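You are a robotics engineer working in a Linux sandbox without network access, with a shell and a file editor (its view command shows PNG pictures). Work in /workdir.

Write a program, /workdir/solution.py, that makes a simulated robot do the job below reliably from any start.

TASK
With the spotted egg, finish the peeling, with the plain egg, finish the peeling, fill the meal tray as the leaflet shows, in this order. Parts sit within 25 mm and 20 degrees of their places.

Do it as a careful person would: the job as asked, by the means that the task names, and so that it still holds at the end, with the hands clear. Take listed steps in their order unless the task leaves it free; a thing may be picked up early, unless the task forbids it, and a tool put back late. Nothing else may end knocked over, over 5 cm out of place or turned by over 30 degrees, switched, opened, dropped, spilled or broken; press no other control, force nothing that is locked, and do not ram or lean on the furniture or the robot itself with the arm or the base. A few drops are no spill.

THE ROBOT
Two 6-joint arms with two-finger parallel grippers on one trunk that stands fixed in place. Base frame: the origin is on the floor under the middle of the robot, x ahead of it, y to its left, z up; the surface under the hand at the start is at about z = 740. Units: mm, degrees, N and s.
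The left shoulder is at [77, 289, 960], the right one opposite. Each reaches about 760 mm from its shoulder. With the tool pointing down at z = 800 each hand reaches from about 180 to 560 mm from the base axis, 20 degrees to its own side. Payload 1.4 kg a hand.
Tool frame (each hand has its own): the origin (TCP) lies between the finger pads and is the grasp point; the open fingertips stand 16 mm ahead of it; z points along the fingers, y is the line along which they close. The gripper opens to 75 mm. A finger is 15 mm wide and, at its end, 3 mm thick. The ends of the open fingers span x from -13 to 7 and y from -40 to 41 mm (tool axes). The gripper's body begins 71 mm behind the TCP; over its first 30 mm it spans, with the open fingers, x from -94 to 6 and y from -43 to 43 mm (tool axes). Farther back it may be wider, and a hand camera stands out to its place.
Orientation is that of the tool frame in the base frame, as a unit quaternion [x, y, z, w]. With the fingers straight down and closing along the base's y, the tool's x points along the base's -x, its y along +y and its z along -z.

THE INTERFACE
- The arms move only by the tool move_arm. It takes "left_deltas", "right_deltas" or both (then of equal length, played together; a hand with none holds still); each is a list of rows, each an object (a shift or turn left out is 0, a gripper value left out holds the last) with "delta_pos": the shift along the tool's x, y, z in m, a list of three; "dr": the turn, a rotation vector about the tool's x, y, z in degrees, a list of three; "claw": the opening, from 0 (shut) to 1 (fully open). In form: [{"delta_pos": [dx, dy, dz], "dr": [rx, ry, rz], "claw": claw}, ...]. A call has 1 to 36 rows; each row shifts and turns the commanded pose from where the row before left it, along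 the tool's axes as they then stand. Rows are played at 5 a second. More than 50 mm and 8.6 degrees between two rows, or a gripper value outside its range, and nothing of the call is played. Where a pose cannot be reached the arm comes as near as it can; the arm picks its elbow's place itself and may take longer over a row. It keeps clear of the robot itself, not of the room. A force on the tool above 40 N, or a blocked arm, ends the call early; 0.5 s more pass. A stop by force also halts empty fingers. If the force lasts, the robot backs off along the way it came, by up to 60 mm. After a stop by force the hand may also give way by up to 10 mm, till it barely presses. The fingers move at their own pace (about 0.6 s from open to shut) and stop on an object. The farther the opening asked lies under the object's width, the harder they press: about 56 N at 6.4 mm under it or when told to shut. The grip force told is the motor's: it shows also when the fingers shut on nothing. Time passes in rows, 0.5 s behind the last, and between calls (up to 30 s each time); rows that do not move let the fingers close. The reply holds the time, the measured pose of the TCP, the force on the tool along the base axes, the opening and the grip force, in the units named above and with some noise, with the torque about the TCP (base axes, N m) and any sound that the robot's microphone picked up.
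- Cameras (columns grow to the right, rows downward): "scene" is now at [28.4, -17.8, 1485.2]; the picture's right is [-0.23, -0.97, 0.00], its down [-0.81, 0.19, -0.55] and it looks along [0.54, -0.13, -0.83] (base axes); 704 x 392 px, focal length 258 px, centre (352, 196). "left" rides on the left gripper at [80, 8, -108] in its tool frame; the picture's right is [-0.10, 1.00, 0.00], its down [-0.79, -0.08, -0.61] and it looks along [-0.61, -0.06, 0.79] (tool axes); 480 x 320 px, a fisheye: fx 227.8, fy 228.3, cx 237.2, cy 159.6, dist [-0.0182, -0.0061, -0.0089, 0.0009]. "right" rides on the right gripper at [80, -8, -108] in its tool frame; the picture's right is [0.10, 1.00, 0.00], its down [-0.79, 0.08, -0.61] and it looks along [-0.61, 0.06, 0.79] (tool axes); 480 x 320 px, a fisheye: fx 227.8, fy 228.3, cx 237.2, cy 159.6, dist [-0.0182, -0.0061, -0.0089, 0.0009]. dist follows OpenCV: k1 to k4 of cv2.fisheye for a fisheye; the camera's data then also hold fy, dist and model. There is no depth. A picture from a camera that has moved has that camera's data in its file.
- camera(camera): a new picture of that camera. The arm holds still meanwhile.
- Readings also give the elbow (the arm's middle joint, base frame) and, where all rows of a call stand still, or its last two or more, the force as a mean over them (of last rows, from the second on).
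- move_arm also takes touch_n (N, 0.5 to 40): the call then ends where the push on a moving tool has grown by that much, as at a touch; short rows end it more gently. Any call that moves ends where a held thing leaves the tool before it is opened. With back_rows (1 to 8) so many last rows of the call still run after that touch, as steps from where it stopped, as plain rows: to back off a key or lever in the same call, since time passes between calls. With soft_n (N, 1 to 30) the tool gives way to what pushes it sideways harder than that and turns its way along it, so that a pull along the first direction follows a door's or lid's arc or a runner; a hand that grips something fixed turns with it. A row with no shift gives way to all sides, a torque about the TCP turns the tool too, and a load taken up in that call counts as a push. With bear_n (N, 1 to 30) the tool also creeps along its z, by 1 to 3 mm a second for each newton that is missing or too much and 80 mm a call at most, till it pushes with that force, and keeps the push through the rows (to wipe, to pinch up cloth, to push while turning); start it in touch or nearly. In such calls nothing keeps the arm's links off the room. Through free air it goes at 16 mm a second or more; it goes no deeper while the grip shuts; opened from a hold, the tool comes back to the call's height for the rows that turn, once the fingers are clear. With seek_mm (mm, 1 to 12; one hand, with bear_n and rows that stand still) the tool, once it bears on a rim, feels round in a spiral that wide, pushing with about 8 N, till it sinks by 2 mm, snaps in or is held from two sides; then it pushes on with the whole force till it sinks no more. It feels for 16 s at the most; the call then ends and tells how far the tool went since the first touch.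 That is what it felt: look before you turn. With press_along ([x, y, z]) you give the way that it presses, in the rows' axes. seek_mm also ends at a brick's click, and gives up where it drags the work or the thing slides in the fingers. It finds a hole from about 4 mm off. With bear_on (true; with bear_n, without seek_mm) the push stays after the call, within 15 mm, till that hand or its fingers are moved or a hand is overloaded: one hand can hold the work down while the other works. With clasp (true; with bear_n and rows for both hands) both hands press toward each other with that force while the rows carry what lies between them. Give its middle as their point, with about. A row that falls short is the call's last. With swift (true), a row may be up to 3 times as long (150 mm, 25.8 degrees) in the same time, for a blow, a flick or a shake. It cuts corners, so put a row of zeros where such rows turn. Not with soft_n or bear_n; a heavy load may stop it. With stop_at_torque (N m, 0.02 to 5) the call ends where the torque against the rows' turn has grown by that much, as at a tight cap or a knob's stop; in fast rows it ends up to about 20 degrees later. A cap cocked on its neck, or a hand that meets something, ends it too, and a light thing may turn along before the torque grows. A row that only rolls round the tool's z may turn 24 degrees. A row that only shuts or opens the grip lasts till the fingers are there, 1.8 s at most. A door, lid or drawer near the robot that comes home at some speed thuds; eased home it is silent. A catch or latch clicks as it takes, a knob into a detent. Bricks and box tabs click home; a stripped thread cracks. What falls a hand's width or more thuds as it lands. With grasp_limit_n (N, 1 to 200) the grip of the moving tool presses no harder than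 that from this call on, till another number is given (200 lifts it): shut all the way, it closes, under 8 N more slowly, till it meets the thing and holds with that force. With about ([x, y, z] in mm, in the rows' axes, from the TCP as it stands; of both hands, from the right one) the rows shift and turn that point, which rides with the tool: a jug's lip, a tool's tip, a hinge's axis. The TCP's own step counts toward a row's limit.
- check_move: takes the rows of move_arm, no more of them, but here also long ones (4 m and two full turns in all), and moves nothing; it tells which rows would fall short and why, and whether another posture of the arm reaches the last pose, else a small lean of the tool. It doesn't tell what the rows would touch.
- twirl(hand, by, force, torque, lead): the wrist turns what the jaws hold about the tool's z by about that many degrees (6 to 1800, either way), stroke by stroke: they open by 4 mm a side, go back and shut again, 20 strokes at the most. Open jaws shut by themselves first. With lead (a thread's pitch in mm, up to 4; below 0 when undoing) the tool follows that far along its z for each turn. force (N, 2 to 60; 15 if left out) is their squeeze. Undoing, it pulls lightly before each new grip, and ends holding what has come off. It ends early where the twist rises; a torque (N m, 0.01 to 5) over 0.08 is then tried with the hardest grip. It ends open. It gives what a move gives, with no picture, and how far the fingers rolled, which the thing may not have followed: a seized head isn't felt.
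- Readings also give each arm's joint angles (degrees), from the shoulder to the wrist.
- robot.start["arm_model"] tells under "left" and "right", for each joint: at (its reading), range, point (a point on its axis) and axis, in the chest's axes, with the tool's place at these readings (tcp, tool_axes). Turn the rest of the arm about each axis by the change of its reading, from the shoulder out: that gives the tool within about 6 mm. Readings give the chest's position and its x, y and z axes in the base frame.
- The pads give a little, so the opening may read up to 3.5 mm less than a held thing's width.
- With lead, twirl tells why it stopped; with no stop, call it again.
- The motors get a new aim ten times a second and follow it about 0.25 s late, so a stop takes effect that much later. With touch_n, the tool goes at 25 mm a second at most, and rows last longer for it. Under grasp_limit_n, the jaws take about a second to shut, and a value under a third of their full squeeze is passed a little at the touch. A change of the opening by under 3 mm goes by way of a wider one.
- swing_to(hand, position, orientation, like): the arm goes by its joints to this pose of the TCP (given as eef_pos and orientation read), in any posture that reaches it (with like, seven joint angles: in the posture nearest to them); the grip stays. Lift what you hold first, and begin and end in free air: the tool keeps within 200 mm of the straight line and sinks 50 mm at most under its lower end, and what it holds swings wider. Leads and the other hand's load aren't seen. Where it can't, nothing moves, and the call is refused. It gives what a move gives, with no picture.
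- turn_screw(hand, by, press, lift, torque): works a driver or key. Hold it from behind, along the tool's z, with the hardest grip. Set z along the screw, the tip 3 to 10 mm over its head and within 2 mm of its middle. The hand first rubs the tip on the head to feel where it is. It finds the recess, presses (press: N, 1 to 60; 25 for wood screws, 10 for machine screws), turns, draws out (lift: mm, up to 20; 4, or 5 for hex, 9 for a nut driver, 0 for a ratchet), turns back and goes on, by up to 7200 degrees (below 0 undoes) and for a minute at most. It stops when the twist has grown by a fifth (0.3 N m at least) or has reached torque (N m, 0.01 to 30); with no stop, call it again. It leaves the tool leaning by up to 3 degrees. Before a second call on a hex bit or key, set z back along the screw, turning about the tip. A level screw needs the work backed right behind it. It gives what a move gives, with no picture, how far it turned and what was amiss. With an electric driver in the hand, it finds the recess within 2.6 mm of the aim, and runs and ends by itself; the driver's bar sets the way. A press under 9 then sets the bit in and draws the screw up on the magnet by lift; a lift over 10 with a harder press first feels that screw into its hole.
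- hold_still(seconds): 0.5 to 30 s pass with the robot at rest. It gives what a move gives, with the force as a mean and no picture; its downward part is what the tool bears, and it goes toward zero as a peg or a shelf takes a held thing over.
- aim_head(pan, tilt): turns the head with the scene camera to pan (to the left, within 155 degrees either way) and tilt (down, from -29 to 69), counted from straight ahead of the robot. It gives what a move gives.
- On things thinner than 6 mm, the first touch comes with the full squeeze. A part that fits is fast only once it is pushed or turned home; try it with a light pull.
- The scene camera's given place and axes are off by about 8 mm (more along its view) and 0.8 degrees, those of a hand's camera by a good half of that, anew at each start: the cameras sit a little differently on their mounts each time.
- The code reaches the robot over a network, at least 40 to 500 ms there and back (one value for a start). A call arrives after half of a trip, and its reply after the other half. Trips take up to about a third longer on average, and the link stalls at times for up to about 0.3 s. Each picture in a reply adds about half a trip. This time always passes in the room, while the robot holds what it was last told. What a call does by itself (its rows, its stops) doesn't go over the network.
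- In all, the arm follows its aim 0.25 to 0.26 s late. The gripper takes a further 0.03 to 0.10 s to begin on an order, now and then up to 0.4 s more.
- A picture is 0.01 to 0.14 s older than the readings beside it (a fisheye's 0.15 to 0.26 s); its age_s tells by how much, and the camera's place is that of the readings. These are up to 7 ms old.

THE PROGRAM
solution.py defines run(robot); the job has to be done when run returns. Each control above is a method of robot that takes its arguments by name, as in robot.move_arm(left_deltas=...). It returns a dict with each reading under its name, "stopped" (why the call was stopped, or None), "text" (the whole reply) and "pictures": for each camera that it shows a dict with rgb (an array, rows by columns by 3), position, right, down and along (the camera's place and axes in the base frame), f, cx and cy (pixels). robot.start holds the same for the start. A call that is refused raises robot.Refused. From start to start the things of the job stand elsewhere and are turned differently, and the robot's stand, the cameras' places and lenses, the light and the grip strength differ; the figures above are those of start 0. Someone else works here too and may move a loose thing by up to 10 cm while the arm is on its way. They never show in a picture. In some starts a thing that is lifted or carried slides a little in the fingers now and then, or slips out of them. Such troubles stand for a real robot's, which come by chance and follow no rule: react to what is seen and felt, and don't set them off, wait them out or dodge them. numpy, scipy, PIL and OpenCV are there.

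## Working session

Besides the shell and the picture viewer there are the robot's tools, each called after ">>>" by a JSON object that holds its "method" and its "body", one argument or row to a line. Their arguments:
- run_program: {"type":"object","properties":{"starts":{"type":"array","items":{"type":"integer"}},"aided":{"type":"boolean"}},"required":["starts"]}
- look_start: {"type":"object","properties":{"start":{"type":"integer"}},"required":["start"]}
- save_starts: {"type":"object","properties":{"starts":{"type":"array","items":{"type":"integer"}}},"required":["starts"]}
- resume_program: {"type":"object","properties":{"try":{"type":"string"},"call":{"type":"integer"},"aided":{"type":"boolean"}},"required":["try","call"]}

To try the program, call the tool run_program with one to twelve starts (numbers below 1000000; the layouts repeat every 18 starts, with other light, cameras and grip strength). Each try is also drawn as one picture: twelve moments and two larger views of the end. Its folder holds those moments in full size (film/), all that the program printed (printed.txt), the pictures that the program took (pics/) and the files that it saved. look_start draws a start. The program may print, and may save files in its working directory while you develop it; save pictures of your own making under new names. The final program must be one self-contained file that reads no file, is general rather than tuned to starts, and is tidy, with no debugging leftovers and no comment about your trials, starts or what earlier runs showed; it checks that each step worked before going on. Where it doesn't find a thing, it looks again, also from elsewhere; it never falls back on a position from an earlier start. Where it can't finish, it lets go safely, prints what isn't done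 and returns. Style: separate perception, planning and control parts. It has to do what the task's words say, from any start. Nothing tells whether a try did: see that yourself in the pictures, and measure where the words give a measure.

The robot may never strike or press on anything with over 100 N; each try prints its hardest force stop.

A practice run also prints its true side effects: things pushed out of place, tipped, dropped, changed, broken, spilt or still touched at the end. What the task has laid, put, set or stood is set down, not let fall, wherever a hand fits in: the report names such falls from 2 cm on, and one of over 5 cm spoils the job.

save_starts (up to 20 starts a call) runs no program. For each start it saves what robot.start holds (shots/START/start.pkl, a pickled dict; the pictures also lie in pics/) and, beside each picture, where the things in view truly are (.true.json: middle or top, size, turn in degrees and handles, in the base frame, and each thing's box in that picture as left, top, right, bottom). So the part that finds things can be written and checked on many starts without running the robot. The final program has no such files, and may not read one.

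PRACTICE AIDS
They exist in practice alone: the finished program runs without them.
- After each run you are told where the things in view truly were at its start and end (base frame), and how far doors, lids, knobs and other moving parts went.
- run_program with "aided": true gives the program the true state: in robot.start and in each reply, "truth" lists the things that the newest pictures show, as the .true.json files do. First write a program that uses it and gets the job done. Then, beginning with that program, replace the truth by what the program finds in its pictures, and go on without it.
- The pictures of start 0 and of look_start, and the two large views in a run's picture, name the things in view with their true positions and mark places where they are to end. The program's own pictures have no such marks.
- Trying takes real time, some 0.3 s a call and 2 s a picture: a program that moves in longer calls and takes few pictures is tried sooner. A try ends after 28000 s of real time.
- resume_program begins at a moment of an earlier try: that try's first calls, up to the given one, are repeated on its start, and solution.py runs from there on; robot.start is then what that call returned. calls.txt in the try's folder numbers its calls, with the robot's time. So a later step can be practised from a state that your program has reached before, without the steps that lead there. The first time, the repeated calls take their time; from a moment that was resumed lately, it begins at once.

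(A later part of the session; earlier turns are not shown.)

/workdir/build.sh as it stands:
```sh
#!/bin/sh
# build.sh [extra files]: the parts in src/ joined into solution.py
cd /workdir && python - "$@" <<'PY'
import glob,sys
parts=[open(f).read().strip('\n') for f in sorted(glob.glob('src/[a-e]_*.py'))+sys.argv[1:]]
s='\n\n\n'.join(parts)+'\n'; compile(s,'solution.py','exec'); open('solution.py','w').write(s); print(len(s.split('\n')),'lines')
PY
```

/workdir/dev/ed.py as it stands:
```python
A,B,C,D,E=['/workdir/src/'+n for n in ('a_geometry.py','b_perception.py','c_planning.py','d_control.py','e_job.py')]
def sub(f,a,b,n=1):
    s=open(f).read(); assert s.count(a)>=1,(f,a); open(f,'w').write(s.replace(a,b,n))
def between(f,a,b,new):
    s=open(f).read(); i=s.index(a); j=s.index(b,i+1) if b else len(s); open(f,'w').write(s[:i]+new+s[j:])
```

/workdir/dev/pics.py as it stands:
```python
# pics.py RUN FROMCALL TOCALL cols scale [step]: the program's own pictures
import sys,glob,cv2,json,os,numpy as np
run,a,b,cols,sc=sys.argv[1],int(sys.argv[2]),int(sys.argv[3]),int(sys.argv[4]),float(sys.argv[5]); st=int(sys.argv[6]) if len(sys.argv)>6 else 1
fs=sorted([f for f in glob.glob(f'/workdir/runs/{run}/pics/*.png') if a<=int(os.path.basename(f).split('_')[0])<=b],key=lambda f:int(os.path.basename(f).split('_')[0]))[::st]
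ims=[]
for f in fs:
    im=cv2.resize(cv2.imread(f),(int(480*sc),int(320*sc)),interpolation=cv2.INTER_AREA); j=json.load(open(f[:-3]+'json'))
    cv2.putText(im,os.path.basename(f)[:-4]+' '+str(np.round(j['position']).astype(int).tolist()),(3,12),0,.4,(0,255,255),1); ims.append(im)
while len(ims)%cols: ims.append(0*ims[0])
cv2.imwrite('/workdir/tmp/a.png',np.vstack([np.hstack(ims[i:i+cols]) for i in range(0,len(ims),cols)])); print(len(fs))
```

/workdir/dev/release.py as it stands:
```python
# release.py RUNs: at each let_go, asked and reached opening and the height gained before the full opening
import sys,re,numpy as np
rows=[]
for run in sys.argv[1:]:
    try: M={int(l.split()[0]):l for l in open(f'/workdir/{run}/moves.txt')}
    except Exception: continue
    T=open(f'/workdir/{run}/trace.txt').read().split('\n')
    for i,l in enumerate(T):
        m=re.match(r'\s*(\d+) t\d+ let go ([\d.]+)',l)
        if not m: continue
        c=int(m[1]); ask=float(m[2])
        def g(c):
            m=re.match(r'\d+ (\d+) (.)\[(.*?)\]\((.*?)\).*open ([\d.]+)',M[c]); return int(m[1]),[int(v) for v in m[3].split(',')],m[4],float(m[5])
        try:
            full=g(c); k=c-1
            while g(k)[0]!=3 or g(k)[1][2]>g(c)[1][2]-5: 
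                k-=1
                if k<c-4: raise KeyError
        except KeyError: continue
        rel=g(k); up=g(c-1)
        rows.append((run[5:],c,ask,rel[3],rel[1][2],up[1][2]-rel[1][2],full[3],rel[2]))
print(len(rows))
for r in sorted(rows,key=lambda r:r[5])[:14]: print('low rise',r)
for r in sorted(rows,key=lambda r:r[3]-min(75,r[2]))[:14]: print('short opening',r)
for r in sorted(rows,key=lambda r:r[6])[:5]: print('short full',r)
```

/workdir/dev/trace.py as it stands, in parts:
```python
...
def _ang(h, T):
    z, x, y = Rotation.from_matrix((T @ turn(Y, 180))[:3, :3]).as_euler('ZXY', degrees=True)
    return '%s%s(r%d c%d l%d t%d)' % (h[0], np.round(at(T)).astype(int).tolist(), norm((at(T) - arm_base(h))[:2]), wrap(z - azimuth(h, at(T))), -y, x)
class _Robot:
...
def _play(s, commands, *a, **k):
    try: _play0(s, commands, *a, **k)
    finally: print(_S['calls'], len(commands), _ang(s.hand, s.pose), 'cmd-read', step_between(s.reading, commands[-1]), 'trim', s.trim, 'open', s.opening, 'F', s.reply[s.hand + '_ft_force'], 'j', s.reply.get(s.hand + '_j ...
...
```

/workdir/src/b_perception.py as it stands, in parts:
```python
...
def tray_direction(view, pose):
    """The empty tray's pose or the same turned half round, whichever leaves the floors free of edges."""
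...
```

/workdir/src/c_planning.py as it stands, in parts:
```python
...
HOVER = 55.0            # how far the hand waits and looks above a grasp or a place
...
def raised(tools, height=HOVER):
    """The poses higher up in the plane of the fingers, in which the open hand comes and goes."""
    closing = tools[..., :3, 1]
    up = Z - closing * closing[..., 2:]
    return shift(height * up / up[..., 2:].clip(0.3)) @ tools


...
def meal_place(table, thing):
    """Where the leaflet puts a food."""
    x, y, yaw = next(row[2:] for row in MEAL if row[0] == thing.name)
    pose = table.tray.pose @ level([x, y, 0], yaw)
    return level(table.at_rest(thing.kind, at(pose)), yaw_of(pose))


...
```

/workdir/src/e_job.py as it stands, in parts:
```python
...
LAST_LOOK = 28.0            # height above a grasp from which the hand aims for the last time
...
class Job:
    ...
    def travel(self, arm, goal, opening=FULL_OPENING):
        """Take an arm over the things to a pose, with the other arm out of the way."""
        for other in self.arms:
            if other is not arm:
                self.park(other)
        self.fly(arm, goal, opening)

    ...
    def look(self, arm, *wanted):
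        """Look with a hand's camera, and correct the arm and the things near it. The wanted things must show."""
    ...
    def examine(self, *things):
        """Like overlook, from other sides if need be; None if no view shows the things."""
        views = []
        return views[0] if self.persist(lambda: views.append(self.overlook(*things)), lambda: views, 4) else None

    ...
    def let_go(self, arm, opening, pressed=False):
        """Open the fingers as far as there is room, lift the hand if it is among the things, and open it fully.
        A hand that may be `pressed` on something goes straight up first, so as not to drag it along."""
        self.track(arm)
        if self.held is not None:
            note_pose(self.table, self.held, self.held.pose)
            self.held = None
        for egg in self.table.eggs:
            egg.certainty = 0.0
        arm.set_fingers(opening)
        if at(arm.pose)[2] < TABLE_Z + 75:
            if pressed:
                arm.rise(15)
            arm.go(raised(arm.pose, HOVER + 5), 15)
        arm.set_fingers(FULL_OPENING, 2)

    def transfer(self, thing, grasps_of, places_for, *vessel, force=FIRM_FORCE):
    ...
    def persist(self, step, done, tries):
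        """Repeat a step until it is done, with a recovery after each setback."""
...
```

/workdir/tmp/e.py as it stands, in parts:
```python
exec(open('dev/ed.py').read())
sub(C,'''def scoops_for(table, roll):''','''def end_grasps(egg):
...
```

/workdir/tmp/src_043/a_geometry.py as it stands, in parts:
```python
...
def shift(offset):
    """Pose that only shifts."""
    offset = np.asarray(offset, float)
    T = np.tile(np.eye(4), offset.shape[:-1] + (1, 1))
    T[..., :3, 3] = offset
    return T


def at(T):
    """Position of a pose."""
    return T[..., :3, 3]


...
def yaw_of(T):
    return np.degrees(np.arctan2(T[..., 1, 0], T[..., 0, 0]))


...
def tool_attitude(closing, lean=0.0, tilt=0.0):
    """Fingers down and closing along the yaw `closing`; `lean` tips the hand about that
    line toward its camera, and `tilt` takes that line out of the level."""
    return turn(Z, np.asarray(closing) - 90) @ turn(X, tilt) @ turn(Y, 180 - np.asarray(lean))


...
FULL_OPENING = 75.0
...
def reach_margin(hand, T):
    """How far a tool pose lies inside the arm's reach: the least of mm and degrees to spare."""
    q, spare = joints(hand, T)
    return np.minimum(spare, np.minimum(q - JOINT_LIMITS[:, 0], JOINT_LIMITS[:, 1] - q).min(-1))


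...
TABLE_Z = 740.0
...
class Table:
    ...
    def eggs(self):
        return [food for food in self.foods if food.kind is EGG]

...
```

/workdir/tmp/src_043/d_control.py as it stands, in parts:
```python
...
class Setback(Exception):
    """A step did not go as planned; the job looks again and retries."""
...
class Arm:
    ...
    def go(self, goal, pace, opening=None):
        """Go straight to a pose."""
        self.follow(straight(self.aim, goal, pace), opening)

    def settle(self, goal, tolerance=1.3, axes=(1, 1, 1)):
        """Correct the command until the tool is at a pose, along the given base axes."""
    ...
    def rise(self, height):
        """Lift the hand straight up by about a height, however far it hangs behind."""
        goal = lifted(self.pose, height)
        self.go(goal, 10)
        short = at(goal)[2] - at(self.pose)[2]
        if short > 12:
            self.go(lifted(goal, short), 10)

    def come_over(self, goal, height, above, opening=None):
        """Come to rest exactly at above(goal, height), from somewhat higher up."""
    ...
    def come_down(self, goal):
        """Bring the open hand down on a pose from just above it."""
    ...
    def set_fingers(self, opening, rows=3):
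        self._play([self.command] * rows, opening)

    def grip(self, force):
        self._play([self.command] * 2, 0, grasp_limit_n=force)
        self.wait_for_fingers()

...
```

>>> {"method": "run_program", "body": {
  "starts": [200,208],
  "aided": true
}}

```text
start 200: the program ran to its end; ended at 1180 s after 632 calls; force stops 0; side effects: none; picture: runs/047_start200/film.png
truly, at the start (base frame, mm): spotted egg middle [540.0, 320.0, 765.0], turned -16.0 degrees; plain egg middle [535.0, 238.0, 765.0], turned 9.0 degrees; steel meal tray middle [553.0, -19.0, 753.0], turned 176.0 degrees; rice cake roll middle [648.0, -252.0, 762.0], turned 73.0 degrees; rice cake roll middle [499.0, -442.0, 758.0], turned 176.0 degrees; fried tempeh middle [357.0, -196.0, 749.0], turned 144.0 degrees; chilli sauce tub middle [749.0, -306.0, 754.0], turned 28.0 degrees; tangerine middle [457.0, -255.0, 767.0], turned -90.0 degrees; green peeling dish middle [540.0, 280.0, 755.0], turned -90.0 degrees; serving platter middle [565.0, -275.0, 747.0], turned -90.0 degrees
truly, at the end (base frame, mm): spotted egg middle [648.0, -81.0, 766.0], turned -83.0 degrees; plain egg middle [597.0, -69.0, 765.0], turned -91.0 degrees; steel meal tray middle [554.0, -18.0, 753.0], turned 176.0 degrees; rice cake roll middle [606.0, 45.0, 762.0], turned 1.0 degrees; rice cake roll middle [607.0, 1.0, 762.0], turned 177.0 degrees; fried tempeh middle [473.0, 35.0, 753.0], turned 176.0 degrees; chilli sauce tub middle [530.0, -72.0, 758.0], turned 24.0 degrees; tangerine middle [451.0, -66.0, 767.0], turned -79.0 degrees; green peeling dish middle [540.0, 284.0, 755.0], turned -92.0 degrees; serving platter middle [565.0, -275.0, 747.0], turned -90.0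 degrees
Setback: the left arm stopped: stopped in row 2 (left hand): the held thing left the tool; the commanded pose is now the measured one
Setback: the left arm stopped: stopped in row 3 (left hand): the held thing left the tool; the commanded pose is now the measured one
Setback: no way to get at the plain egg
Setback: the left arm stopped: stopped in row 2 (left hand): the held thing left the tool; the commanded pose is now the measured one
Setback: no way to get at the plain egg
Setback: the plain egg is not where it was expected
Setback: the first roll is not where it was expected
Both eggs are peeled and the tray is filled.

start 208: the program ran to its end; ended at 923 s after 572 calls; force stops 0; side effects: none; picture: runs/047_start208/film.png
truly, at the start (base frame, mm): spotted egg middle [540.0, 270.0, 765.0], turned -16.0 degrees; plain egg middle [535.0, 188.0, 765.0], turned 9.0 degrees; steel meal tray middle [427.0, -65.0, 753.0], turned -100.0 degrees; rice cake roll middle [616.0, -362.0, 762.0], turned -93.0 degrees; rice cake roll middle [502.0, -343.0, 762.0], turned -144.0 degrees; fried tempeh middle [640.0, -85.0, 749.0], turned -62.0 degrees; chilli sauce tub middle [388.0, -402.0, 758.0], turned 120.0 degrees; tangerine middle [404.0, -329.0, 767.0], turned -93.0 degrees; green peeling dish middle [540.0, 230.0, 755.0], turned -90.0 degrees; serving platter middle [511.0, -356.0, 747.0], turned -93.0 degrees
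truly, at the end (base frame, mm): spotted egg middle [495.0, 21.0, 766.0], turned -20.0 degrees; plain egg middle [488.0, -29.0, 766.0], turned -10.0 degrees; steel meal tray middle [426.0, -65.0, 753.0], turned -100.0 degrees; rice cake roll middle [368.0, 2.0, 762.0], turned -99.0 degrees; rice cake roll middle [411.0, -6.0, 762.0], turned -101.0 degrees; fried tempeh middle [366.0, -134.0, 753.0], turned -95.0 degrees; chilli sauce tub middle [476.0, -95.0, 758.0], turned -174.0 degrees; tangerine middle [463.0, -170.0, 767.0], turned 17.0 degrees; serving platter middle [511.0, -356.0, 747.0], turned -93.0 degrees; green peeling dish middle [539.0, 231.0, 755.0], turned -90.0 degrees
Setback: the left arm stopped: stopped in row 4 (left hand): the held thing left the tool; the commanded pose is now the measured one
Setback: the tray is not where it was expected
Setback: the plain egg is not where it was expected
Both eggs are peeled and the tray is filled.
```

```bash
cd /workdir; grep -n "PEELED" runs/047_start200/trace.txt; awk '/PEELED plain/{f=1} f' runs/047_start200/trace.txt | head -62 | cut -c1-230; python dev/release.py runs/047_start200 | head -20
```

```text
48:132 t221 PEELED spotted egg True
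148:393 t681 PEELED plain egg True
393 t681 PEELED plain egg True
393 t681 plan cpu0.0 None
396 t688 look#52 l[492, 15, 861](r517 c0 l23 t0) bias [-0.8 -1.6  0.1] by [-2.4  0.6  0. ] tray(-0,-1,0;-1) cpu0.5
396 t688 plan cpu1.8 None
396 t688 plan cpu13.8 4.5 r[510, 323, 775](r768 c135 l-24 t0) -> r[641, -84, 772](r619 c-22 l41 t1) gap8
396 t688 relay cpu14.7 10800
396 t688 plan cpu1.1 11.7 l[510, 323, 771](r450 c6 l11 t0) -> l[363, 81, 768](r373 c6 l4 t-2) gap8
399 t710 look#53 l[511, 323, 824](r451 c6 l10 t0) bias [ 0.5 -1.9 -0.9] by [ 0.8 -0.2  0.3] dish(-4,-1,0;-1) spot(-1,-1,-1;-1)~27 plai(-2,-2,0;2)~22 cpu0.6
403 t716 look#54 l[506, 327, 805](r446 c6 l11 t0) bias [ 0.9 -1.9 -0.9] by [ 0.4 -0.   0. ] dish(-4,-1,0;-1) spot(-0,-1,-1;-2)~27 cpu0.5
404 t719 down l[508, 327, 770](r448 c6 l11 t0) miss [ 0.6  0.4 -0.5  0.  -0.2  0.1]
406 t723 grip 8 l[507, 328, 768](r447 c6 l10 t0) opening 56.4 force 6.8
410 t731 look#55 l[365, 82, 817](r374 c6 l4 t-3) bias [ 0.4 -2.3  0.3] by [-0.  0.  0.] held spot(1,1,1;-6)~26 [-0.3  0.8 -0.7 -1.3  0.   2.9] cpu0.2
416 t741 let go 71.9
418 t742 look#56 l[363, 84, 820](r371 c9 l3 t-4) bias [-0.7 -2.3  0.2] by [-1.3  0.   0. ] spot(1,2,0;-3)~22 cpu0.3
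418 t742 plan cpu9.5 7.0 r[379, 74, 768](r491 c106 l-1 t0) -> r[643, -83, 769](r621 c-28 l43 t-3) gap8
422 t765 look#57 r[379, 73, 823](r490 c105 l0 t0) bias [-0.6  0.  -0. ] by [-0.6  0.  -0. ] spot(-0,2,0;-4)~25 cpu0.4
426 t770 look#58 r[378, 76, 804](r492 c105 l0 t0) bias [-0.1  0.   0. ] by [0.5 0.  0. ] spot(0,2,0;-4)~26 cpu0.6
427 t774 down r[377, 75, 772](r491 c105 l-1 t0) miss [-0.2  0.3  0.4 -0.2 -0.3  0.1]
429 t777 grip 8 r[376, 74, 769](r489 c105 l-1 t0) opening 55.5 force 8.8
435 t793 look#59 r[639, -82, 821](r618 c-26 l39 t-1) bias [ 0.9  0.3 -0.9] by [ 0.9  0.3 -0.9] tray(0,-2,0;0) held spot(2,-1,-1;-6)~26 same cpu0.5
441 t804 let go 63.0
443 t805 look#60 r[645, -91, 816](r621 c-24 l38 t8) bias [ 0.7  0.2 -0.7] by [-0.4 -0.   0.2] tray(0,-2,0;1) spot(-1,-1,-0;-4)~28 cpu1.2
443 t805 SERVED spotted egg [-0.4  1.2  6.2]
443 t805 plan cpu0.8 20.7 l[487, 223, 774](r433 c-39 l11 t-9) -> l[589, -76, 772](r649 c13 l42 t-9) gap4
447 t819 look#61 l[496, 232, 830](r440 c-39 l10 t-9) bias [-0.6 -1.6 -1.1] by [ 0.1  0.5 -0.2] dish(0,-2,0;-1) plai(-1,-2,0;-3)~23 cpu0.5
451 t825 look#62 l[495, 225, 805](r441 c-44 l5 t-10) bias [-1.3 -1.7 -1.1] by [ 0.2 -0.  -0.1] dish(0,-2,0;-1) plai(-1,-1,0;-2)~20 cpu0.5
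454 t830 down l[491, 223, 776](r438 c-43 l5 t-9) miss [ 2.3 -0.1  0.9  0.1 -0.9  0.2]
457 t834 grip 8 l[489, 224, 774](r436 c-43 l4 t-9) opening 53.6 force 8.3
462 t844 look#63 l[589, -74, 814](r647 c14 l43 t2) bias [-0.9 -1.5  0.3] by [-2.6  0.2  0.4] tray(1,-4,0;-0) held plai(2,-2,1;-5)~26 same cpu0.8
468 t856 let go 61.1
470 t857 look#64 l[587, -84, 824](r651 c9 l45 t12) bias [-2.2 -1.4  0.2] by [-0.8 -0.  -0.2] tray(1,-3,0;-0) plai(6,-3,0;-1)~35 cpu1.7
470 t857 SERVED plain egg [3.6 7.8 2.3]
470 t857 plan cpu1.9 9.5 r[485, -446, 764](r449 c15 l41 t0) -> r[603, -3, 768](r619 c-32 l41 t0) gap9
475 t875 look#65 r[486, -448, 824](r450 c14 l41 t0) bias [ 3.2  0.7 -1.4] by [ 2.3  1.  -0.8] plat(-6,-1,0;1) firs(3,1,-0;2) cpu0.6
480 t883 look#66 r[483, -439, 793](r445 c15 l41 t0) bias [ 3.8  0.7 -1.4] by [0.7 0.  0. ] firs(4,1,-0;1) cpu0.2
482 t886 down r[482, -440, 765](r445 c15 l41 t0) miss [-0.8  0.1  0.4  0.2 -0.2  0.1]
484 t890 grip 15 r[482, -440, 763](r444 c16 l40 t0) opening 36.9 force 12.8
489 t903 look#67 r[587, -3, 807](r604 c-33 l39 t-1) bias [-0.3  0.4 -1. ] by [-2.3 -0.6 -0.2] tray(-1,1,0;1) held firs(2,1,-3;1) same cpu0.7
495 t914 let go 42.4
497 t915 look#68 r[591, 5, 820](r612 c-33 l41 t0) bias [-0.1  0.4 -1.1] by [ 0.1  0.  -0.1] tray(0,-1,0;1) firs(1,1,-1;1) cpu0.9
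497 t915 SERVED first roll [ -2.    2.7 179.3]
497 t915 plan cpu1.1 22.9 r[634, -282, 768](r574 c71 l41 t-9) -> r[576, 48, 768](r622 c-45 l41 t5) gap9
500 t923 look#69 r[625, -279, 825](r565 c71 l40 t-9) bias [0.1 0.2 0.1] by [-0.1  0.2  0.8] plat(-1,-5,0;1) seco(1,-3,-0;1) cpu0.4
504 t930 look#70 r[633, -282, 796](r573 c71 l41 t-9) bias [1.2 0.2 0.1] by [ 1.1  0.  -0. ] seco(2,-2,-0;1) cpu0.3
506 t934 down r[640, -284, 769](r579 c72 l41 t-9) miss [-0.1 -0.2  0.9  0.3  0.3 -0. ]
508 t938 grip 15 r[640, -284, 768](r580 c72 l41 t-9) opening 36.3 force 13.2
513 t950 look#71 r[572, 46, 810](r618 c-44 l40 t3) bias [-0.3  0.6 -1. ] by [-0.9 -0.2 -0.3] tray(-1,2,0;1) held seco(2,-0,-5;-1) [ 1.  -0.8  6.   1.   6.2  1.8] cpu0.6
516 t954 look#72 r[567, 45, 806](r613 c-31 l41 t-2) bias [-1.   0.8 -0.8] by [-0.8  0.2  0.1] tray(-0,2,0;1) firs(2,2,-1;2) held seco(4,2,1;-1) same cpu2.4
523 t968 let go 40.7
525 t969 look#73 r[582, 55, 843](r631 c-31 l46 t-1) bias [-0.7  0.6 -1. ] by [ 0.  -0.3 -0.2] tray(1,1,0;1) seco(1,1,-1;1) firs(2,0,-1;1) cpu1.0
525 t969 SERVED second roll [  -6.    -1.7 -175.1]
525 t969 plan cpu0.7 4.8 r[338, -190, 764](r298 c-57 l16 t0) -> r[465, 34, 768](r524 c-42 l17 t0) gap9
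528 t975 look#74 r[337, -190, 823](r298 c-56 l17 t0) bias [ 4.3 -0.1 -1.2] by [ 4.8 -0.3 -0.3] tray(-7,3,0;1) temp(2,-1,0;0) cpu0.7
532 t981 look#75 r[349, -188, 795](r309 c-57 l17 t0) bias [ 4.4 -0.1 -1.2] by [ 0.1 -0.   0.1] tray(-6,3,0;1) temp(2,-1,0;1) cpu0.5
535 t986 down r[350, -188, 764](r310 c-56 l16 t0) miss [ 2.3  0.7 -0.   0.1 -0.   0.1]
538 t991 grip 15 r[347, -189, 762](r307 c-56 l16 t0) opening 43.8 force 10.1
542 t998 look#76 r[456, 33, 812](r517 c-43 l16 t0) bias [-1.8 -0.1 -1.1] by [-2.7 -0.4 -0.2] tray(-2,3,0;1) held temp(1,1,-2;1) [ 0.5  0.2 -1.3  0.6  0.2  0. ] cpu0.5
548 t1009 let go 59.3
550 t1010 look#77 r[463, 36, 817](r524 c-42 l16 t0) bias [-1.8 -0.1 -1.1] by [-0.1  0.  -0.1] tray(-1,1,0;1) temp(-1,-0,0;1) cpu0.8
550 t1010 SERVED tempeh [-5.3  1.3  0.1]
550 t1010 plan cpu0.5 7.6 r[734, -313, 768](r673 c1 l50 t0) -> r[519, -70, 772](r513 c-29 l50 t0) gap9
553 t1018 look#78 r[734, -312, 827](r673 c0 l50 t0) bias [ 2.3  0.3 -0.7] by [ 1.8 -0.   0. ] tub(-1,-3,0;0) cpu0.2
19
low rise ('047_start200', 441, 63.0, 62.8, 767, 50, 74.9, 'r625 c-24 l38 t8')
low rise ('047_start200', 468, 61.1, 60.9, 774, 51, 74.6, 'r649 c8 l45 t12')
low rise ('047_start200', 548, 59.3, 59.7, 762, 51, 74.8, 'r524 c-42 l17 t0')
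low rise ('047_start200', 369, 60.6, 61.1, 771, 52, 74.9, 'r434 c-29 l2 t0')
low rise ('047_start200', 391, 48.7, 48.3, 760, 52, 74.9, 'r434 c63 l6 t-1')
low rise ('047_start200', 169, 58.9, 58.8, 770, 54, 75.0, 'r463 c-102 l3 t6')
low rise ('047_start200', 258, 53.1, 53.3, 771, 54, 74.8, 'r446 c-79 l-2 t1')
low rise ('047_start200', 276, 53.6, 53.4, 782, 54, 74.8, 'r446 c115 l-2 t6')
low rise ('047_start200', 495, 42.4, 41.8, 766, 54, 74.8, 'r610 c-33 l41 t0')
low rise ('047_start200', 97, 58.7, 59.0, 772, 55, 75.2, 'r446 c96 l-11 t0')
low rise ('047_start200', 338, 53.3, 52.9, 770, 55, 74.8, 'r481 c98 l5 t-1')
low rise ('047_start200', 575, 60.0, 59.9, 771, 55, 74.7, 'r515 c-30 l50 t0')
low rise ('047_start200', 598, 64.3, 64.6, 774, 55, 74.8, 'r452 c-34 l4 t0')
low rise ('047_start200', 45, 58.7, 58.1, 766, 56, 74.9, 'r452 c-99 l15 t6')
short opening ('047_start200', 45, 58.7, 58.1, 766, 56, 74.9, 'r452 c-99 l15 t6')
short opening ('047_start200', 495, 42.4, 41.8, 766, 54, 74.8, 'r610 c-33 l41 t0')
short opening ('047_start200', 391, 48.7, 48.3, 760, 52, 74.9, 'r434 c63 l6 t-1')
short opening ('047_start200', 338, 53.3, 52.9, 770, 55, 74.8, 'r481 c98 l5 t-1')
short opening ('047_start200', 276, 53.6, 53.4, 782, 54, 74.8, 'r446 c115 l-2 t6')
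```

```bash
cd /workdir; cat > dev/wedge.py <<'EOF'

def run(robot):
    job = Job(_Robot(robot)); table = job.table
    job.persist(job.find_all, lambda: table.things == table.everything, 1)
    view = job.examine(table.tray); table.tray.pose = tray_direction(view, table.tray.pose)
    arm = job.arms[0]; egg = table.eggs[1]
    def goal():
        p = meal_place(table, egg); tools = shift(at(p) - 2 * Z) @ tool_attitude(yaw_of(p) + np.array([0, 180]), 41)
        return tools[arm.reach_margin(tools).argmax()]
    job.travel(arm, raised(goal()), 50); job.look(arm, table.tray); g = goal()
    arm.come_over(g, LAST_LOOK, raised, 50); arm.come_down(g); arm.settle(g, 2)
    def show(s): print(s, _ang(arm.hand, arm.pose), 'open', arm.opening, 'grasp', arm.reply['left_grasp_force'], 'F', arm.reply['left_ft_force'], 't', arm.reply['t'])
    arm._play([arm.command] * 2, 50, grasp_limit_n=8)
    for o in (54, 58, 62, 65.5, 69, 60, 63.5, 67):
        arm.set_fingers(o); show(o)
    low = arm.pose
    arm.go(raised(arm.pose, HOVER + 5), 15); show('up')
    arm.set_fingers(FULL_OPENING, 2); show('full')
    arm.go(low, 8); show('down')
    arm.set_fingers(56); show(56)
    arm.go(raised(arm.pose, HOVER + 5), 15); show('up')
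    arm.set_fingers(FULL_OPENING, 2); show('full')
EOF
./build.sh dev/trace.py dev/wedge.py
```

```text
2700 lines
```

>>> {"method": "run_program", "body": {
  "starts": [200,218],
  "aided": true
}}

```text
start 200: the program crashed; ended at 26 s after 13 calls; force stops 0; side effects: none; picture: runs/048_start200/film.png
truly, at the start (base frame, mm): spotted egg middle [540.0, 320.0, 765.0], turned -16.0 degrees; plain egg middle [535.0, 238.0, 765.0], turned 9.0 degrees; steel meal tray middle [553.0, -19.0, 753.0], turned 176.0 degrees; rice cake roll middle [648.0, -252.0, 762.0], turned 73.0 degrees; rice cake roll middle [499.0, -442.0, 758.0], turned 176.0 degrees; fried tempeh middle [357.0, -196.0, 749.0], turned 144.0 degrees; chilli sauce tub middle [749.0, -306.0, 754.0], turned 28.0 degrees; tangerine middle [457.0, -255.0, 767.0], turned -90.0 degrees; green peeling dish middle [540.0, 280.0, 755.0], turned -90.0 degrees; serving platter middle [565.0, -275.0, 747.0], turned -90.0 degrees
truly, at the end (base frame, mm): spotted egg middle [540.0, 320.0, 765.0], turned -16.0 degrees; plain egg middle [535.0, 238.0, 765.0], turned 9.0 degrees; steel meal tray middle [554.0, -20.0, 753.0], turned 176.0 degrees; rice cake roll middle [648.0, -252.0, 762.0], turned 73.0 degrees; rice cake roll middle [499.0, -442.0, 758.0], turned 176.0 degrees; fried tempeh middle [357.0, -196.0, 749.0], turned 144.0 degrees; chilli sauce tub middle [749.0, -306.0, 754.0], turned 28.0 degrees; tangerine middle [457.0, -255.0, 767.0], turned -90.0 degrees; serving platter middle [565.0, -275.0, 747.0], turned -90.0 degrees; leaflet middle [877.0, 68.0, 873.0], turned -89.0 degrees; green peeling dish middle [540.0, 280.0, 755.0], turned -90.0 degrees
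Traceback (most recent call last):
  File "solution.py", line 2688, in run
    arm.come_over(g, LAST_LOOK, raised, 50); arm.come_down(g); arm.settle(g, 2)
    ~~~~~~~~~~~~~^^^^^^^^^^^^^^^^^^^^^^^^^^
  File "solution.py", line 1986, in come_over
    self.settle(above(goal, height), 2.0, (1, 1, 0))
    ~~~~~~~~~~~^^^^^^^^^^^^^^^^^^^^^^^^^^^^^^^^^^^^^
  File "solution.py", line 1969, in settle
    self.go(goal, 8)
    ~~~~~~~^^^^^^^^^
  File "solution.py", line 1960, in go
    self.follow(straight(self.aim, goal, pace), opening)
    ~~~~~~~~~~~^^^^^^^^^^^^^^^^^^^^^^^^^^^^^^^^^^^^^^^^^
  File "solution.py", line 1946, in follow
    self._play(self._within_reach(nudged(self.as_read(path), self.trim)), opening)
    ~~~~~~~~~~^^^^^^^^^^^^^^^^^^^^^^^^^^^^^^^^^^^^^^^^^^^^^^^^^^^^^^^^^^^^^^^^^^^^
  File "solution.py", line 2674, in _play
    try: _play0(s, commands, *a, **k)
         ~~~~~~^^^^^^^^^^^^^^^^^^^^^^
  File "solution.py", line 1942, in _play
    raise Setback(f"the {self.hand} arm stopped: {reply['stopped'] or 'out of reach'}")
<run_path>.Setback: the left arm stopped: out of reach

start 218: the program crashed; ended at 24 s after 10 calls; force stops 0; side effects: none; picture: runs/048_start218/film.png
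truly, at the start (base frame, mm): spotted egg middle [540.0, 320.0, 765.0], turned -16.0 degrees; plain egg middle [535.0, 238.0, 765.0], turned 9.0 degrees; steel meal tray middle [553.0, -19.0, 753.0], turned 176.0 degrees; rice cake roll middle [648.0, -252.0, 762.0], turned 73.0 degrees; rice cake roll middle [499.0, -442.0, 758.0], turned 176.0 degrees; fried tempeh middle [357.0, -196.0, 749.0], turned 144.0 degrees; chilli sauce tub middle [749.0, -306.0, 754.0], turned 28.0 degrees; tangerine middle [457.0, -255.0, 767.0], turned -90.0 degrees; green peeling dish middle [540.0, 280.0, 755.0], turned -90.0 degrees; serving platter middle [565.0, -275.0, 747.0], turned -90.0 degrees
truly, at the end (base frame, mm): spotted egg middle [540.0, 320.0, 765.0], turned -16.0 degrees; plain egg middle [535.0, 238.0, 765.0], turned 9.0 degrees; steel meal tray middle [553.0, -19.0, 753.0], turned 176.0 degrees; rice cake roll middle [648.0, -252.0, 762.0], turned 73.0 degrees; rice cake roll middle [499.0, -442.0, 758.0], turned 176.0 degrees; fried tempeh middle [357.0, -196.0, 749.0], turned 144.0 degrees; chilli sauce tub middle [749.0, -306.0, 754.0], turned 28.0 degrees; tangerine middle [457.0, -255.0, 767.0], turned -90.0 degrees; serving platter middle [565.0, -275.0, 747.0], turned -90.0 degrees; leaflet middle [877.0, 68.0, 873.0], turned -89.0 degrees; green peeling dish middle [540.0, 280.0, 755.0], turned -90.0 degrees
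Traceback (most recent call last):
  File "solution.py", line 2688, in run
    arm.come_over(g, LAST_LOOK, raised, 50); arm.come_down(g); arm.settle(g, 2)
    ~~~~~~~~~~~~~^^^^^^^^^^^^^^^^^^^^^^^^^^
  File "solution.py", line 1984, in come_over
    self.go(above(goal, max(now, height)), 15, opening)
    ~~~~~~~^^^^^^^^^^^^^^^^^^^^^^^^^^^^^^^^^^^^^^^^^^^^
  File "solution.py", line 1960, in go
    self.follow(straight(self.aim, goal, pace), opening)
    ~~~~~~~~~~~^^^^^^^^^^^^^^^^^^^^^^^^^^^^^^^^^^^^^^^^^
  File "solution.py", line 1946, in follow
    self._play(self._within_reach(nudged(self.as_read(path), self.trim)), opening)
    ~~~~~~~~~~^^^^^^^^^^^^^^^^^^^^^^^^^^^^^^^^^^^^^^^^^^^^^^^^^^^^^^^^^^^^^^^^^^^^
  File "solution.py", line 2674, in _play
    try: _play0(s, commands, *a, **k)
         ~~~~~~^^^^^^^^^^^^^^^^^^^^^^
  File "solution.py", line 1942, in _play
    raise Setback(f"the {self.hand} arm stopped: {reply['stopped'] or 'out of reach'}")
<run_path>.Setback: the left arm stopped: out of reach
```

```bash
cd /workdir; python - <<'EOF'
s=open('dev/wedge.py').read()
s=s.replace("arm = job.arms[0];","arm = job.arms[1];").replace("left_","right_").replace("np.array([0, 180]), 41)","np.array([0, 180]), 36)").replace("return tools[arm","print(arm.reach_margin(tools, raised)); return tools[arm").replace("at(p) - 2 * Z","at(p) - 3 * Z")
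open('dev/wedge.py','w').write(s)
EOF
./build.sh dev/trace.py dev/wedge.py
```

```text
2700 lines
```

>>> {"method": "run_program", "body": {
  "starts": [201,219],
  "aided": true
}}

```text
start 201: the program ran to its end; ended at 59 s after 33 calls; force stops 0; side effects: none; picture: runs/049_start201/film.png
truly, at the start (base frame, mm): spotted egg middle [540.0, 320.0, 765.0], turned -16.0 degrees; plain egg middle [535.0, 238.0, 765.0], turned 9.0 degrees; steel meal tray middle [446.0, -9.0, 753.0], turned -171.0 degrees; rice cake roll middle [674.0, -292.0, 762.0], turned -92.0 degrees; rice cake roll middle [574.0, -303.0, 762.0], turned -102.0 degrees; fried tempeh middle [366.0, -244.0, 749.0], turned 131.0 degrees; chilli sauce tub middle [499.0, -360.0, 758.0], turned -86.0 degrees; tangerine middle [461.0, -266.0, 767.0], turned -92.0 degrees; green peeling dish middle [540.0, 280.0, 755.0], turned -90.0 degrees; serving platter middle [569.0, -289.0, 747.0], turned -92.0 degrees
truly, at the end (base frame, mm): spotted egg middle [540.0, 320.0, 765.0], turned -16.0 degrees; plain egg middle [535.0, 238.0, 765.0], turned 9.0 degrees; steel meal tray middle [438.0, -19.0, 753.0], turned -171.0 degrees; rice cake roll middle [674.0, -292.0, 762.0], turned -92.0 degrees; rice cake roll middle [574.0, -303.0, 762.0], turned -102.0 degrees; fried tempeh middle [366.0, -244.0, 749.0], turned 131.0 degrees; tangerine middle [461.0, -266.0, 767.0], turned -92.0 degrees; serving platter middle [569.0, -289.0, 747.0], turned -92.0 degrees; leaflet middle [783.0, 90.0, 873.0], turned -100.0 degrees; green peeling dish middle [540.0, 280.0, 755.0], turned -90.0 degrees
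[-77.5  71.5]
[-69.4  73.2]
54 r[500, -55, 762](r503 c-18 l36 t0) open 54.0 grasp 0.1 F [-0.2, 0.1, 0.9] t 37.9
58 r[499, -55, 761](r502 c-18 l35 t0) open 58.1 grasp 0.0 F [0.3, 0.5, 0.2] t 39.1
62 r[499, -55, 761](r503 c-18 l35 t0) open 61.9 grasp 0.2 F [0.1, 0.0, -0.2] t 40.4
65.5 r[500, -54, 761](r503 c-18 l36 t0) open 65.1 grasp 0.0 F [0.2, 1.0, -0.8] t 41.6
69 r[500, -54, 762](r503 c-18 l36 t0) open 65.2 grasp 0.0 F [0.0, 0.5, -0.9] t 43.0
60 r[500, -54, 761](r504 c-18 l36 t0) open 59.4 grasp 0.2 F [0.2, 0.5, -0.6] t 44.4
63.5 r[500, -54, 762](r504 c-18 l35 t0) open 63.4 grasp 0.1 F [0.0, 0.4, 0.2] t 46.1
67 r[500, -54, 762](r504 c-18 l35 t0) open 65.2 grasp 0.0 F [-0.4, -0.2, 1.8] t 47.3
up r[500, -55, 817](r504 c-18 l35 t0) open 66.5 grasp 0.2 F [0.3, -0.1, -0.4] t 49.1
full r[500, -55, 817](r503 c-18 l35 t0) open 74.2 grasp 0.1 F [0.3, 0.4, -1.0] t 50.2
down r[510, -47, 780](r516 c-19 l38 t1) open 74.2 grasp 0.1 F [-0.7, -1.1, 4.1] t 53.2
56 r[511, -44, 780](r518 c-19 l39 t2) open 56.7 grasp 0.0 F [-0.7, -0.6, 4.2] t 55.2
up r[509, -47, 834](r515 c-19 l38 t2) open 56.7 grasp 0.1 F [1.5, 1.2, -0.9] t 57.4
full r[510, -48, 835](r515 c-19 l38 t2) open 74.7 grasp 0.0 F [0.0, 0.0, 0.3] t 58.6

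start 219: the program ran to its end; ended at 62 s after 29 calls; force stops 0; side effects: none; picture: runs/049_start219/film.png
truly, at the start (base frame, mm): spotted egg middle [540.0, 320.0, 765.0], turned -16.0 degrees; plain egg middle [535.0, 238.0, 765.0], turned 9.0 degrees; steel meal tray middle [446.0, -9.0, 753.0], turned -171.0 degrees; rice cake roll middle [674.0, -292.0, 762.0], turned -92.0 degrees; rice cake roll middle [574.0, -303.0, 762.0], turned -102.0 degrees; fried tempeh middle [366.0, -244.0, 749.0], turned 131.0 degrees; chilli sauce tub middle [499.0, -360.0, 758.0], turned -86.0 degrees; tangerine middle [461.0, -266.0, 767.0], turned -92.0 degrees; serving platter middle [569.0, -289.0, 747.0], turned -92.0 degrees; green peeling dish middle [540.0, 280.0, 755.0], turned -90.0 degrees
truly, at the end (base frame, mm): spotted egg middle [540.0, 320.0, 765.0], turned -16.0 degrees; plain egg middle [535.0, 238.0, 765.0], turned 9.0 degrees; steel meal tray middle [444.0, -18.0, 753.0], turned -170.0 degrees; rice cake roll middle [674.0, -292.0, 762.0], turned -92.0 degrees; rice cake roll middle [574.0, -303.0, 762.0], turned -102.0 degrees; fried tempeh middle [366.0, -244.0, 749.0], turned 131.0 degrees; tangerine middle [461.0, -266.0, 767.0], turned -92.0 degrees; serving platter middle [569.0, -289.0, 747.0], turned -92.0 degrees; leaflet middle [783.0, 90.0, 873.0], turned -100.0 degrees; green peeling dish middle [540.0, 280.0, 755.0], turned -90.0 degrees
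[-77.5  71.5]
[-71.   73.2]
54 r[503, -56, 762](r505 c-18 l36 t0) open 54.1 grasp 0.0 F [0.0, 0.1, -1.0] t 38.0
58 r[504, -56, 762](r506 c-18 l36 t0) open 57.8 grasp 0.0 F [0.1, 0.3, -1.0] t 39.4
62 r[502, -56, 762](r505 c-18 l36 t0) open 61.9 grasp 0.2 F [-0.2, -0.1, -0.4] t 40.9
65.5 r[503, -55, 762](r506 c-18 l36 t0) open 65.0 grasp 0.1 F [-0.2, -0.8, 0.2] t 42.4
69 r[503, -55, 762](r506 c-18 l36 t0) open 66.3 grasp 0.0 F [-0.6, -1.0, 1.1] t 43.8
60 r[503, -56, 762](r506 c-18 l36 t0) open 60.6 grasp 0.1 F [-0.5, -0.7, 0.7] t 45.5
63.5 r[502, -56, 762](r505 c-18 l36 t0) open 63.4 grasp 0.0 F [-0.6, 0.4, -0.2] t 47.0
67 r[503, -56, 762](r505 c-18 l36 t0) open 66.0 grasp 0.0 F [-0.8, 0.1, 1.7] t 48.4
up r[496, -60, 810](r498 c-18 l34 t0) open 67.5 grasp 0.0 F [-1.3, -0.9, -0.2] t 50.5
full r[499, -58, 813](r501 c-18 l35 t0) open 75.0 grasp 0.1 F [-0.4, 0.6, -0.7] t 52.0
down r[510, -50, 779](r514 c-18 l38 t1) open 75.0 grasp 0.1 F [-1.1, -0.5, 3.2] t 55.3
56 r[511, -47, 779](r517 c-18 l39 t1) open 56.7 grasp 0.0 F [-2.4, -0.9, 5.3] t 57.6
up r[509, -50, 830](r513 c-18 l38 t1) open 56.7 grasp 0.1 F [-0.2, -0.2, -0.2] t 60.0
full r[510, -50, 833](r514 c-18 l39 t1) open 74.9 grasp 0.1 F [0.5, 0.7, 0.4] t 61.5
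```

```bash
cd /workdir; cat > tmp/ed1.py <<'EOF'
exec(open('dev/ed.py').read())
sub(D, '''    def grip(self, force):
''', '''    def release(self, opening):
        """Open the fingers, though not so far that they stay wedged between two walls."""
        width = self.opening
        self.set_fingers(opening)
        if self.opening < min(opening, FULL_OPENING) - 1.2:
            self.set_fingers(max(self.opening - 2, width + 1.5))

    def grip(self, force):
''')
sub(E, '''        A hand that may be `pressed` on something goes straight up first, so as not to drag it along."""
''', '''        A hand that may be `pressed` on something goes straight up first, so as not to drag it along.
        Fingers that can't open then have lifted a vessel from inside, and set it down again."""
''')
sub(E, '''        arm.set_fingers(opening)
        if at(arm.pose)[2] < TABLE_Z + 75:
            if pressed:
                arm.rise(15)
            arm.go(raised(arm.pose, HOVER + 5), 15)
        arm.set_fingers(FULL_OPENING, 2)
''', '''        low, width = arm.pose, arm.opening
        arm.release(opening)
        if at(low)[2] < TABLE_Z + 75:
            if pressed:
                arm.rise(15)
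            arm.go(raised(arm.pose, HOVER + 5), 15)
        arm.set_fingers(FULL_OPENING, 2)
        if arm.opening < FULL_OPENING - 3:
            arm.go(low, 6)
            arm.set_fingers(width + 1.5)
            raise Setback('the fingers were wedged')
''')
EOF
python tmp/ed1.py
cat > dev/wedge.py <<'EOF'

def run(robot):
    job = Job(_Robot(robot)); table = job.table
    job.persist(job.find_all, lambda: table.things == table.everything, 1)
    view = job.examine(table.tray); table.tray.pose = tray_direction(view, table.tray.pose)
    arm = job.arms[1]; egg = table.eggs[1]
    def goal():
        p = meal_place(table, egg); tools = shift(at(p) - 5 * Z) @ tool_attitude(yaw_of(p) + np.array([0, 180]), 41)
        return tools[arm.reach_margin(tools).argmax()]
    def show(s): print(s, _ang(arm.hand, arm.pose), 'open', arm.opening, 't', arm.reply['t'])
    sf = arm.set_fingers
    def set_fingers(o, *a): sf(o, *a); show('set %.1f' % o)
    arm.set_fingers = set_fingers
    for forced in (False, True, True):
        job.travel(arm, raised(goal()), 54); job.look(arm, table.tray); g = goal(); print('tray', at(table.tray.pose), yaw_of(table.tray.pose))
        arm.come_over(g, LAST_LOOK, raised, 54); arm.come_down(g); arm.settle(g, 2)
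        arm._play([arm.command] * 2, 54, grasp_limit_n=8); done = []
        if forced:
            def once(o): del arm.release; arm.set_fingers(o)
            arm.release = once
        def step(): done.append(1); job.let_go(arm, 72)
        print(job.persist(step, lambda: bool(done), 3))
    job.look(arm, table.tray); print('tray', at(table.tray.pose), yaw_of(table.tray.pose))
EOF
./build.sh dev/trace.py dev/wedge.py
```

```text
2714 lines
```

>>> {"method": "run_program", "body": {
  "starts": [201,219],
  "aided": true
}}

```text
start 201: the program ran to its end; ended at 116 s after 58 calls; force stops 0; side effects: none; picture: runs/050_start201/film.png
truly, at the start (base frame, mm): spotted egg middle [540.0, 320.0, 765.0], turned -16.0 degrees; plain egg middle [535.0, 238.0, 765.0], turned 9.0 degrees; steel meal tray middle [446.0, -9.0, 753.0], turned -171.0 degrees; rice cake roll middle [674.0, -292.0, 762.0], turned -92.0 degrees; rice cake roll middle [574.0, -303.0, 762.0], turned -102.0 degrees; fried tempeh middle [366.0, -244.0, 749.0], turned 131.0 degrees; chilli sauce tub middle [499.0, -360.0, 758.0], turned -86.0 degrees; tangerine middle [461.0, -266.0, 767.0], turned -92.0 degrees; green peeling dish middle [540.0, 280.0, 755.0], turned -90.0 degrees; serving platter middle [569.0, -289.0, 747.0], turned -92.0 degrees
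truly, at the end (base frame, mm): spotted egg middle [540.0, 320.0, 765.0], turned -16.0 degrees; plain egg middle [535.0, 238.0, 765.0], turned 9.0 degrees; steel meal tray middle [437.0, -21.0, 753.0], turned -170.0 degrees; rice cake roll middle [674.0, -292.0, 762.0], turned -92.0 degrees; rice cake roll middle [574.0, -303.0, 762.0], turned -102.0 degrees; fried tempeh middle [366.0, -244.0, 749.0], turned 131.0 degrees; tangerine middle [461.0, -266.0, 767.0], turned -92.0 degrees; serving platter middle [569.0, -289.0, 747.0], turned -92.0 degrees; leaflet middle [783.0, 90.0, 873.0], turned -100.0 degrees; green peeling dish middle [540.0, 280.0, 755.0], turned -90.0 degrees
tray [442.4  -8.2 753. ] -169.84528258184116
set 72.0 r[500, -54, 761](r504 c-19 l41 t0) open 64.3 t 39.6
set 62.3 r[500, -55, 761](r504 c-18 l41 t0) open 63.9 t 41.5
set 75.0 r[497, -56, 812](r500 c-18 l40 t0) open 74.7 t 45.2
True
tray [443.8 -10.6 753. ] -170.10198908055972
set 72.0 r[502, -56, 762](r504 c-18 l41 t0) open 65.4 t 60.3
set 75.0 r[489, -65, 801](r489 c-18 l37 t-2) open 65.5 t 68.1
set 55.5 r[499, -57, 762](r502 c-18 l40 t0) open 55.3 t 74.0
Setback: the fingers were wedged
set 65.3 r[500, -58, 763](r502 c-18 l40 t0) open 65.1 t 76.3
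set 75.0 r[498, -60, 826](r499 c-18 l39 t0) open 75.0 t 80.7
True
tray [440.2 -14.9 753. ] -169.96334712539624
set 72.0 r[498, -61, 761](r498 c-18 l41 t0) open 64.3 t 93.7
set 75.0 r[486, -71, 799](r483 c-18 l37 t-2) open 65.3 t 101.4
set 55.6 r[498, -62, 761](r499 c-18 l41 t0) open 55.9 t 106.8
Setback: the fingers were wedged
set 65.9 r[499, -62, 761](r499 c-18 l40 t0) open 64.1 t 109.2
set 62.1 r[499, -62, 760](r499 c-18 l41 t0) open 63.3 t 111.0
set 75.0 r[495, -64, 816](r494 c-18 l39 t-1) open 75.1 t 115.5
True
tray [434.6 -17.5 753. ] -169.23867974086141

start 219: the program ran to its end; ended at 145 s after 66 calls; force stops 0; side effects: none; picture: runs/050_start219/film.png
truly, at the start (base frame, mm): spotted egg middle [540.0, 320.0, 765.0], turned -16.0 degrees; plain egg middle [535.0, 238.0, 765.0], turned 9.0 degrees; steel meal tray middle [446.0, -9.0, 753.0], turned -171.0 degrees; rice cake roll middle [674.0, -292.0, 762.0], turned -92.0 degrees; rice cake roll middle [574.0, -303.0, 762.0], turned -102.0 degrees; fried tempeh middle [366.0, -244.0, 749.0], turned 131.0 degrees; chilli sauce tub middle [499.0, -360.0, 758.0], turned -86.0 degrees; tangerine middle [461.0, -266.0, 767.0], turned -92.0 degrees; serving platter middle [569.0, -289.0, 747.0], turned -92.0 degrees; green peeling dish middle [540.0, 280.0, 755.0], turned -90.0 degrees
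truly, at the end (base frame, mm): spotted egg middle [540.0, 320.0, 765.0], turned -16.0 degrees; plain egg middle [535.0, 238.0, 765.0], turned 9.0 degrees; steel meal tray middle [435.0, -31.0, 753.0], turned -171.0 degrees; rice cake roll middle [674.0, -292.0, 762.0], turned -92.0 degrees; rice cake roll middle [574.0, -303.0, 762.0], turned -102.0 degrees; fried tempeh middle [366.0, -244.0, 749.0], turned 131.0 degrees; tangerine middle [461.0, -266.0, 767.0], turned -92.0 degrees; serving platter middle [569.0, -289.0, 747.0], turned -92.0 degrees; leaflet middle [783.0, 90.0, 873.0], turned -100.0 degrees; green peeling dish middle [540.0, 280.0, 755.0], turned -90.0 degrees
tray [445.  -10.3 753. ] -170.15173103112127
set 72.0 r[502, -56, 760](r505 c-18 l40 t0) open 65.1 t 42.3
set 63.1 r[502, -55, 760](r504 c-18 l40 t0) open 64.6 t 44.4
set 75.0 r[499, -56, 813](r502 c-18 l40 t0) open 74.7 t 48.5
True
tray [443.2 -18.6 753. ] -170.9737307405259
set 72.0 r[501, -63, 762](r500 c-18 l41 t0) open 66.2 t 72.0
set 75.0 r[485, -76, 795](r480 c-18 l37 t-2) open 66.3 t 80.4
set 55.1 r[499, -67, 759](r496 c-18 l40 t0) open 55.3 t 86.9
Setback: the fingers were wedged
set 65.3 r[499, -67, 759](r497 c-18 l40 t0) open 64.0 t 89.6
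set 62.0 r[499, -68, 759](r496 c-18 l40 t0) open 61.2 t 91.2
set 75.0 r[487, -75, 811](r482 c-18 l38 t-1) open 75.2 t 95.9
True
tray [438.  -26.3 753. ] -170.84737813480527
set 72.0 r[496, -72, 761](r491 c-18 l41 t0) open 65.5 t 114.6
set 75.0 r[482, -83, 798](r475 c-17 l37 t-2) open 65.6 t 123.0
set 55.5 r[494, -76, 759](r488 c-18 l40 t0) open 56.5 t 129.4
Setback: the fingers were wedged
set 66.3 r[494, -75, 759](r489 c-18 l41 t0) open 64.0 t 135.6
set 62.0 r[495, -75, 760](r490 c-18 l41 t0) open 64.4 t 137.8
set 75.0 r[491, -79, 821](r484 c-17 l40 t0) open 75.2 t 142.8
True
tray [433.8 -28.8 753. ] -170.57869225219594
```

```bash
cd /workdir; sed -i 's/max(self.opening - 2, width + 1.5)/max(self.opening - 4, width + 1.5)/' src/d_control.py; python dev/pics.py 046_start200 640 830 7 0.47
```

```text
53
```

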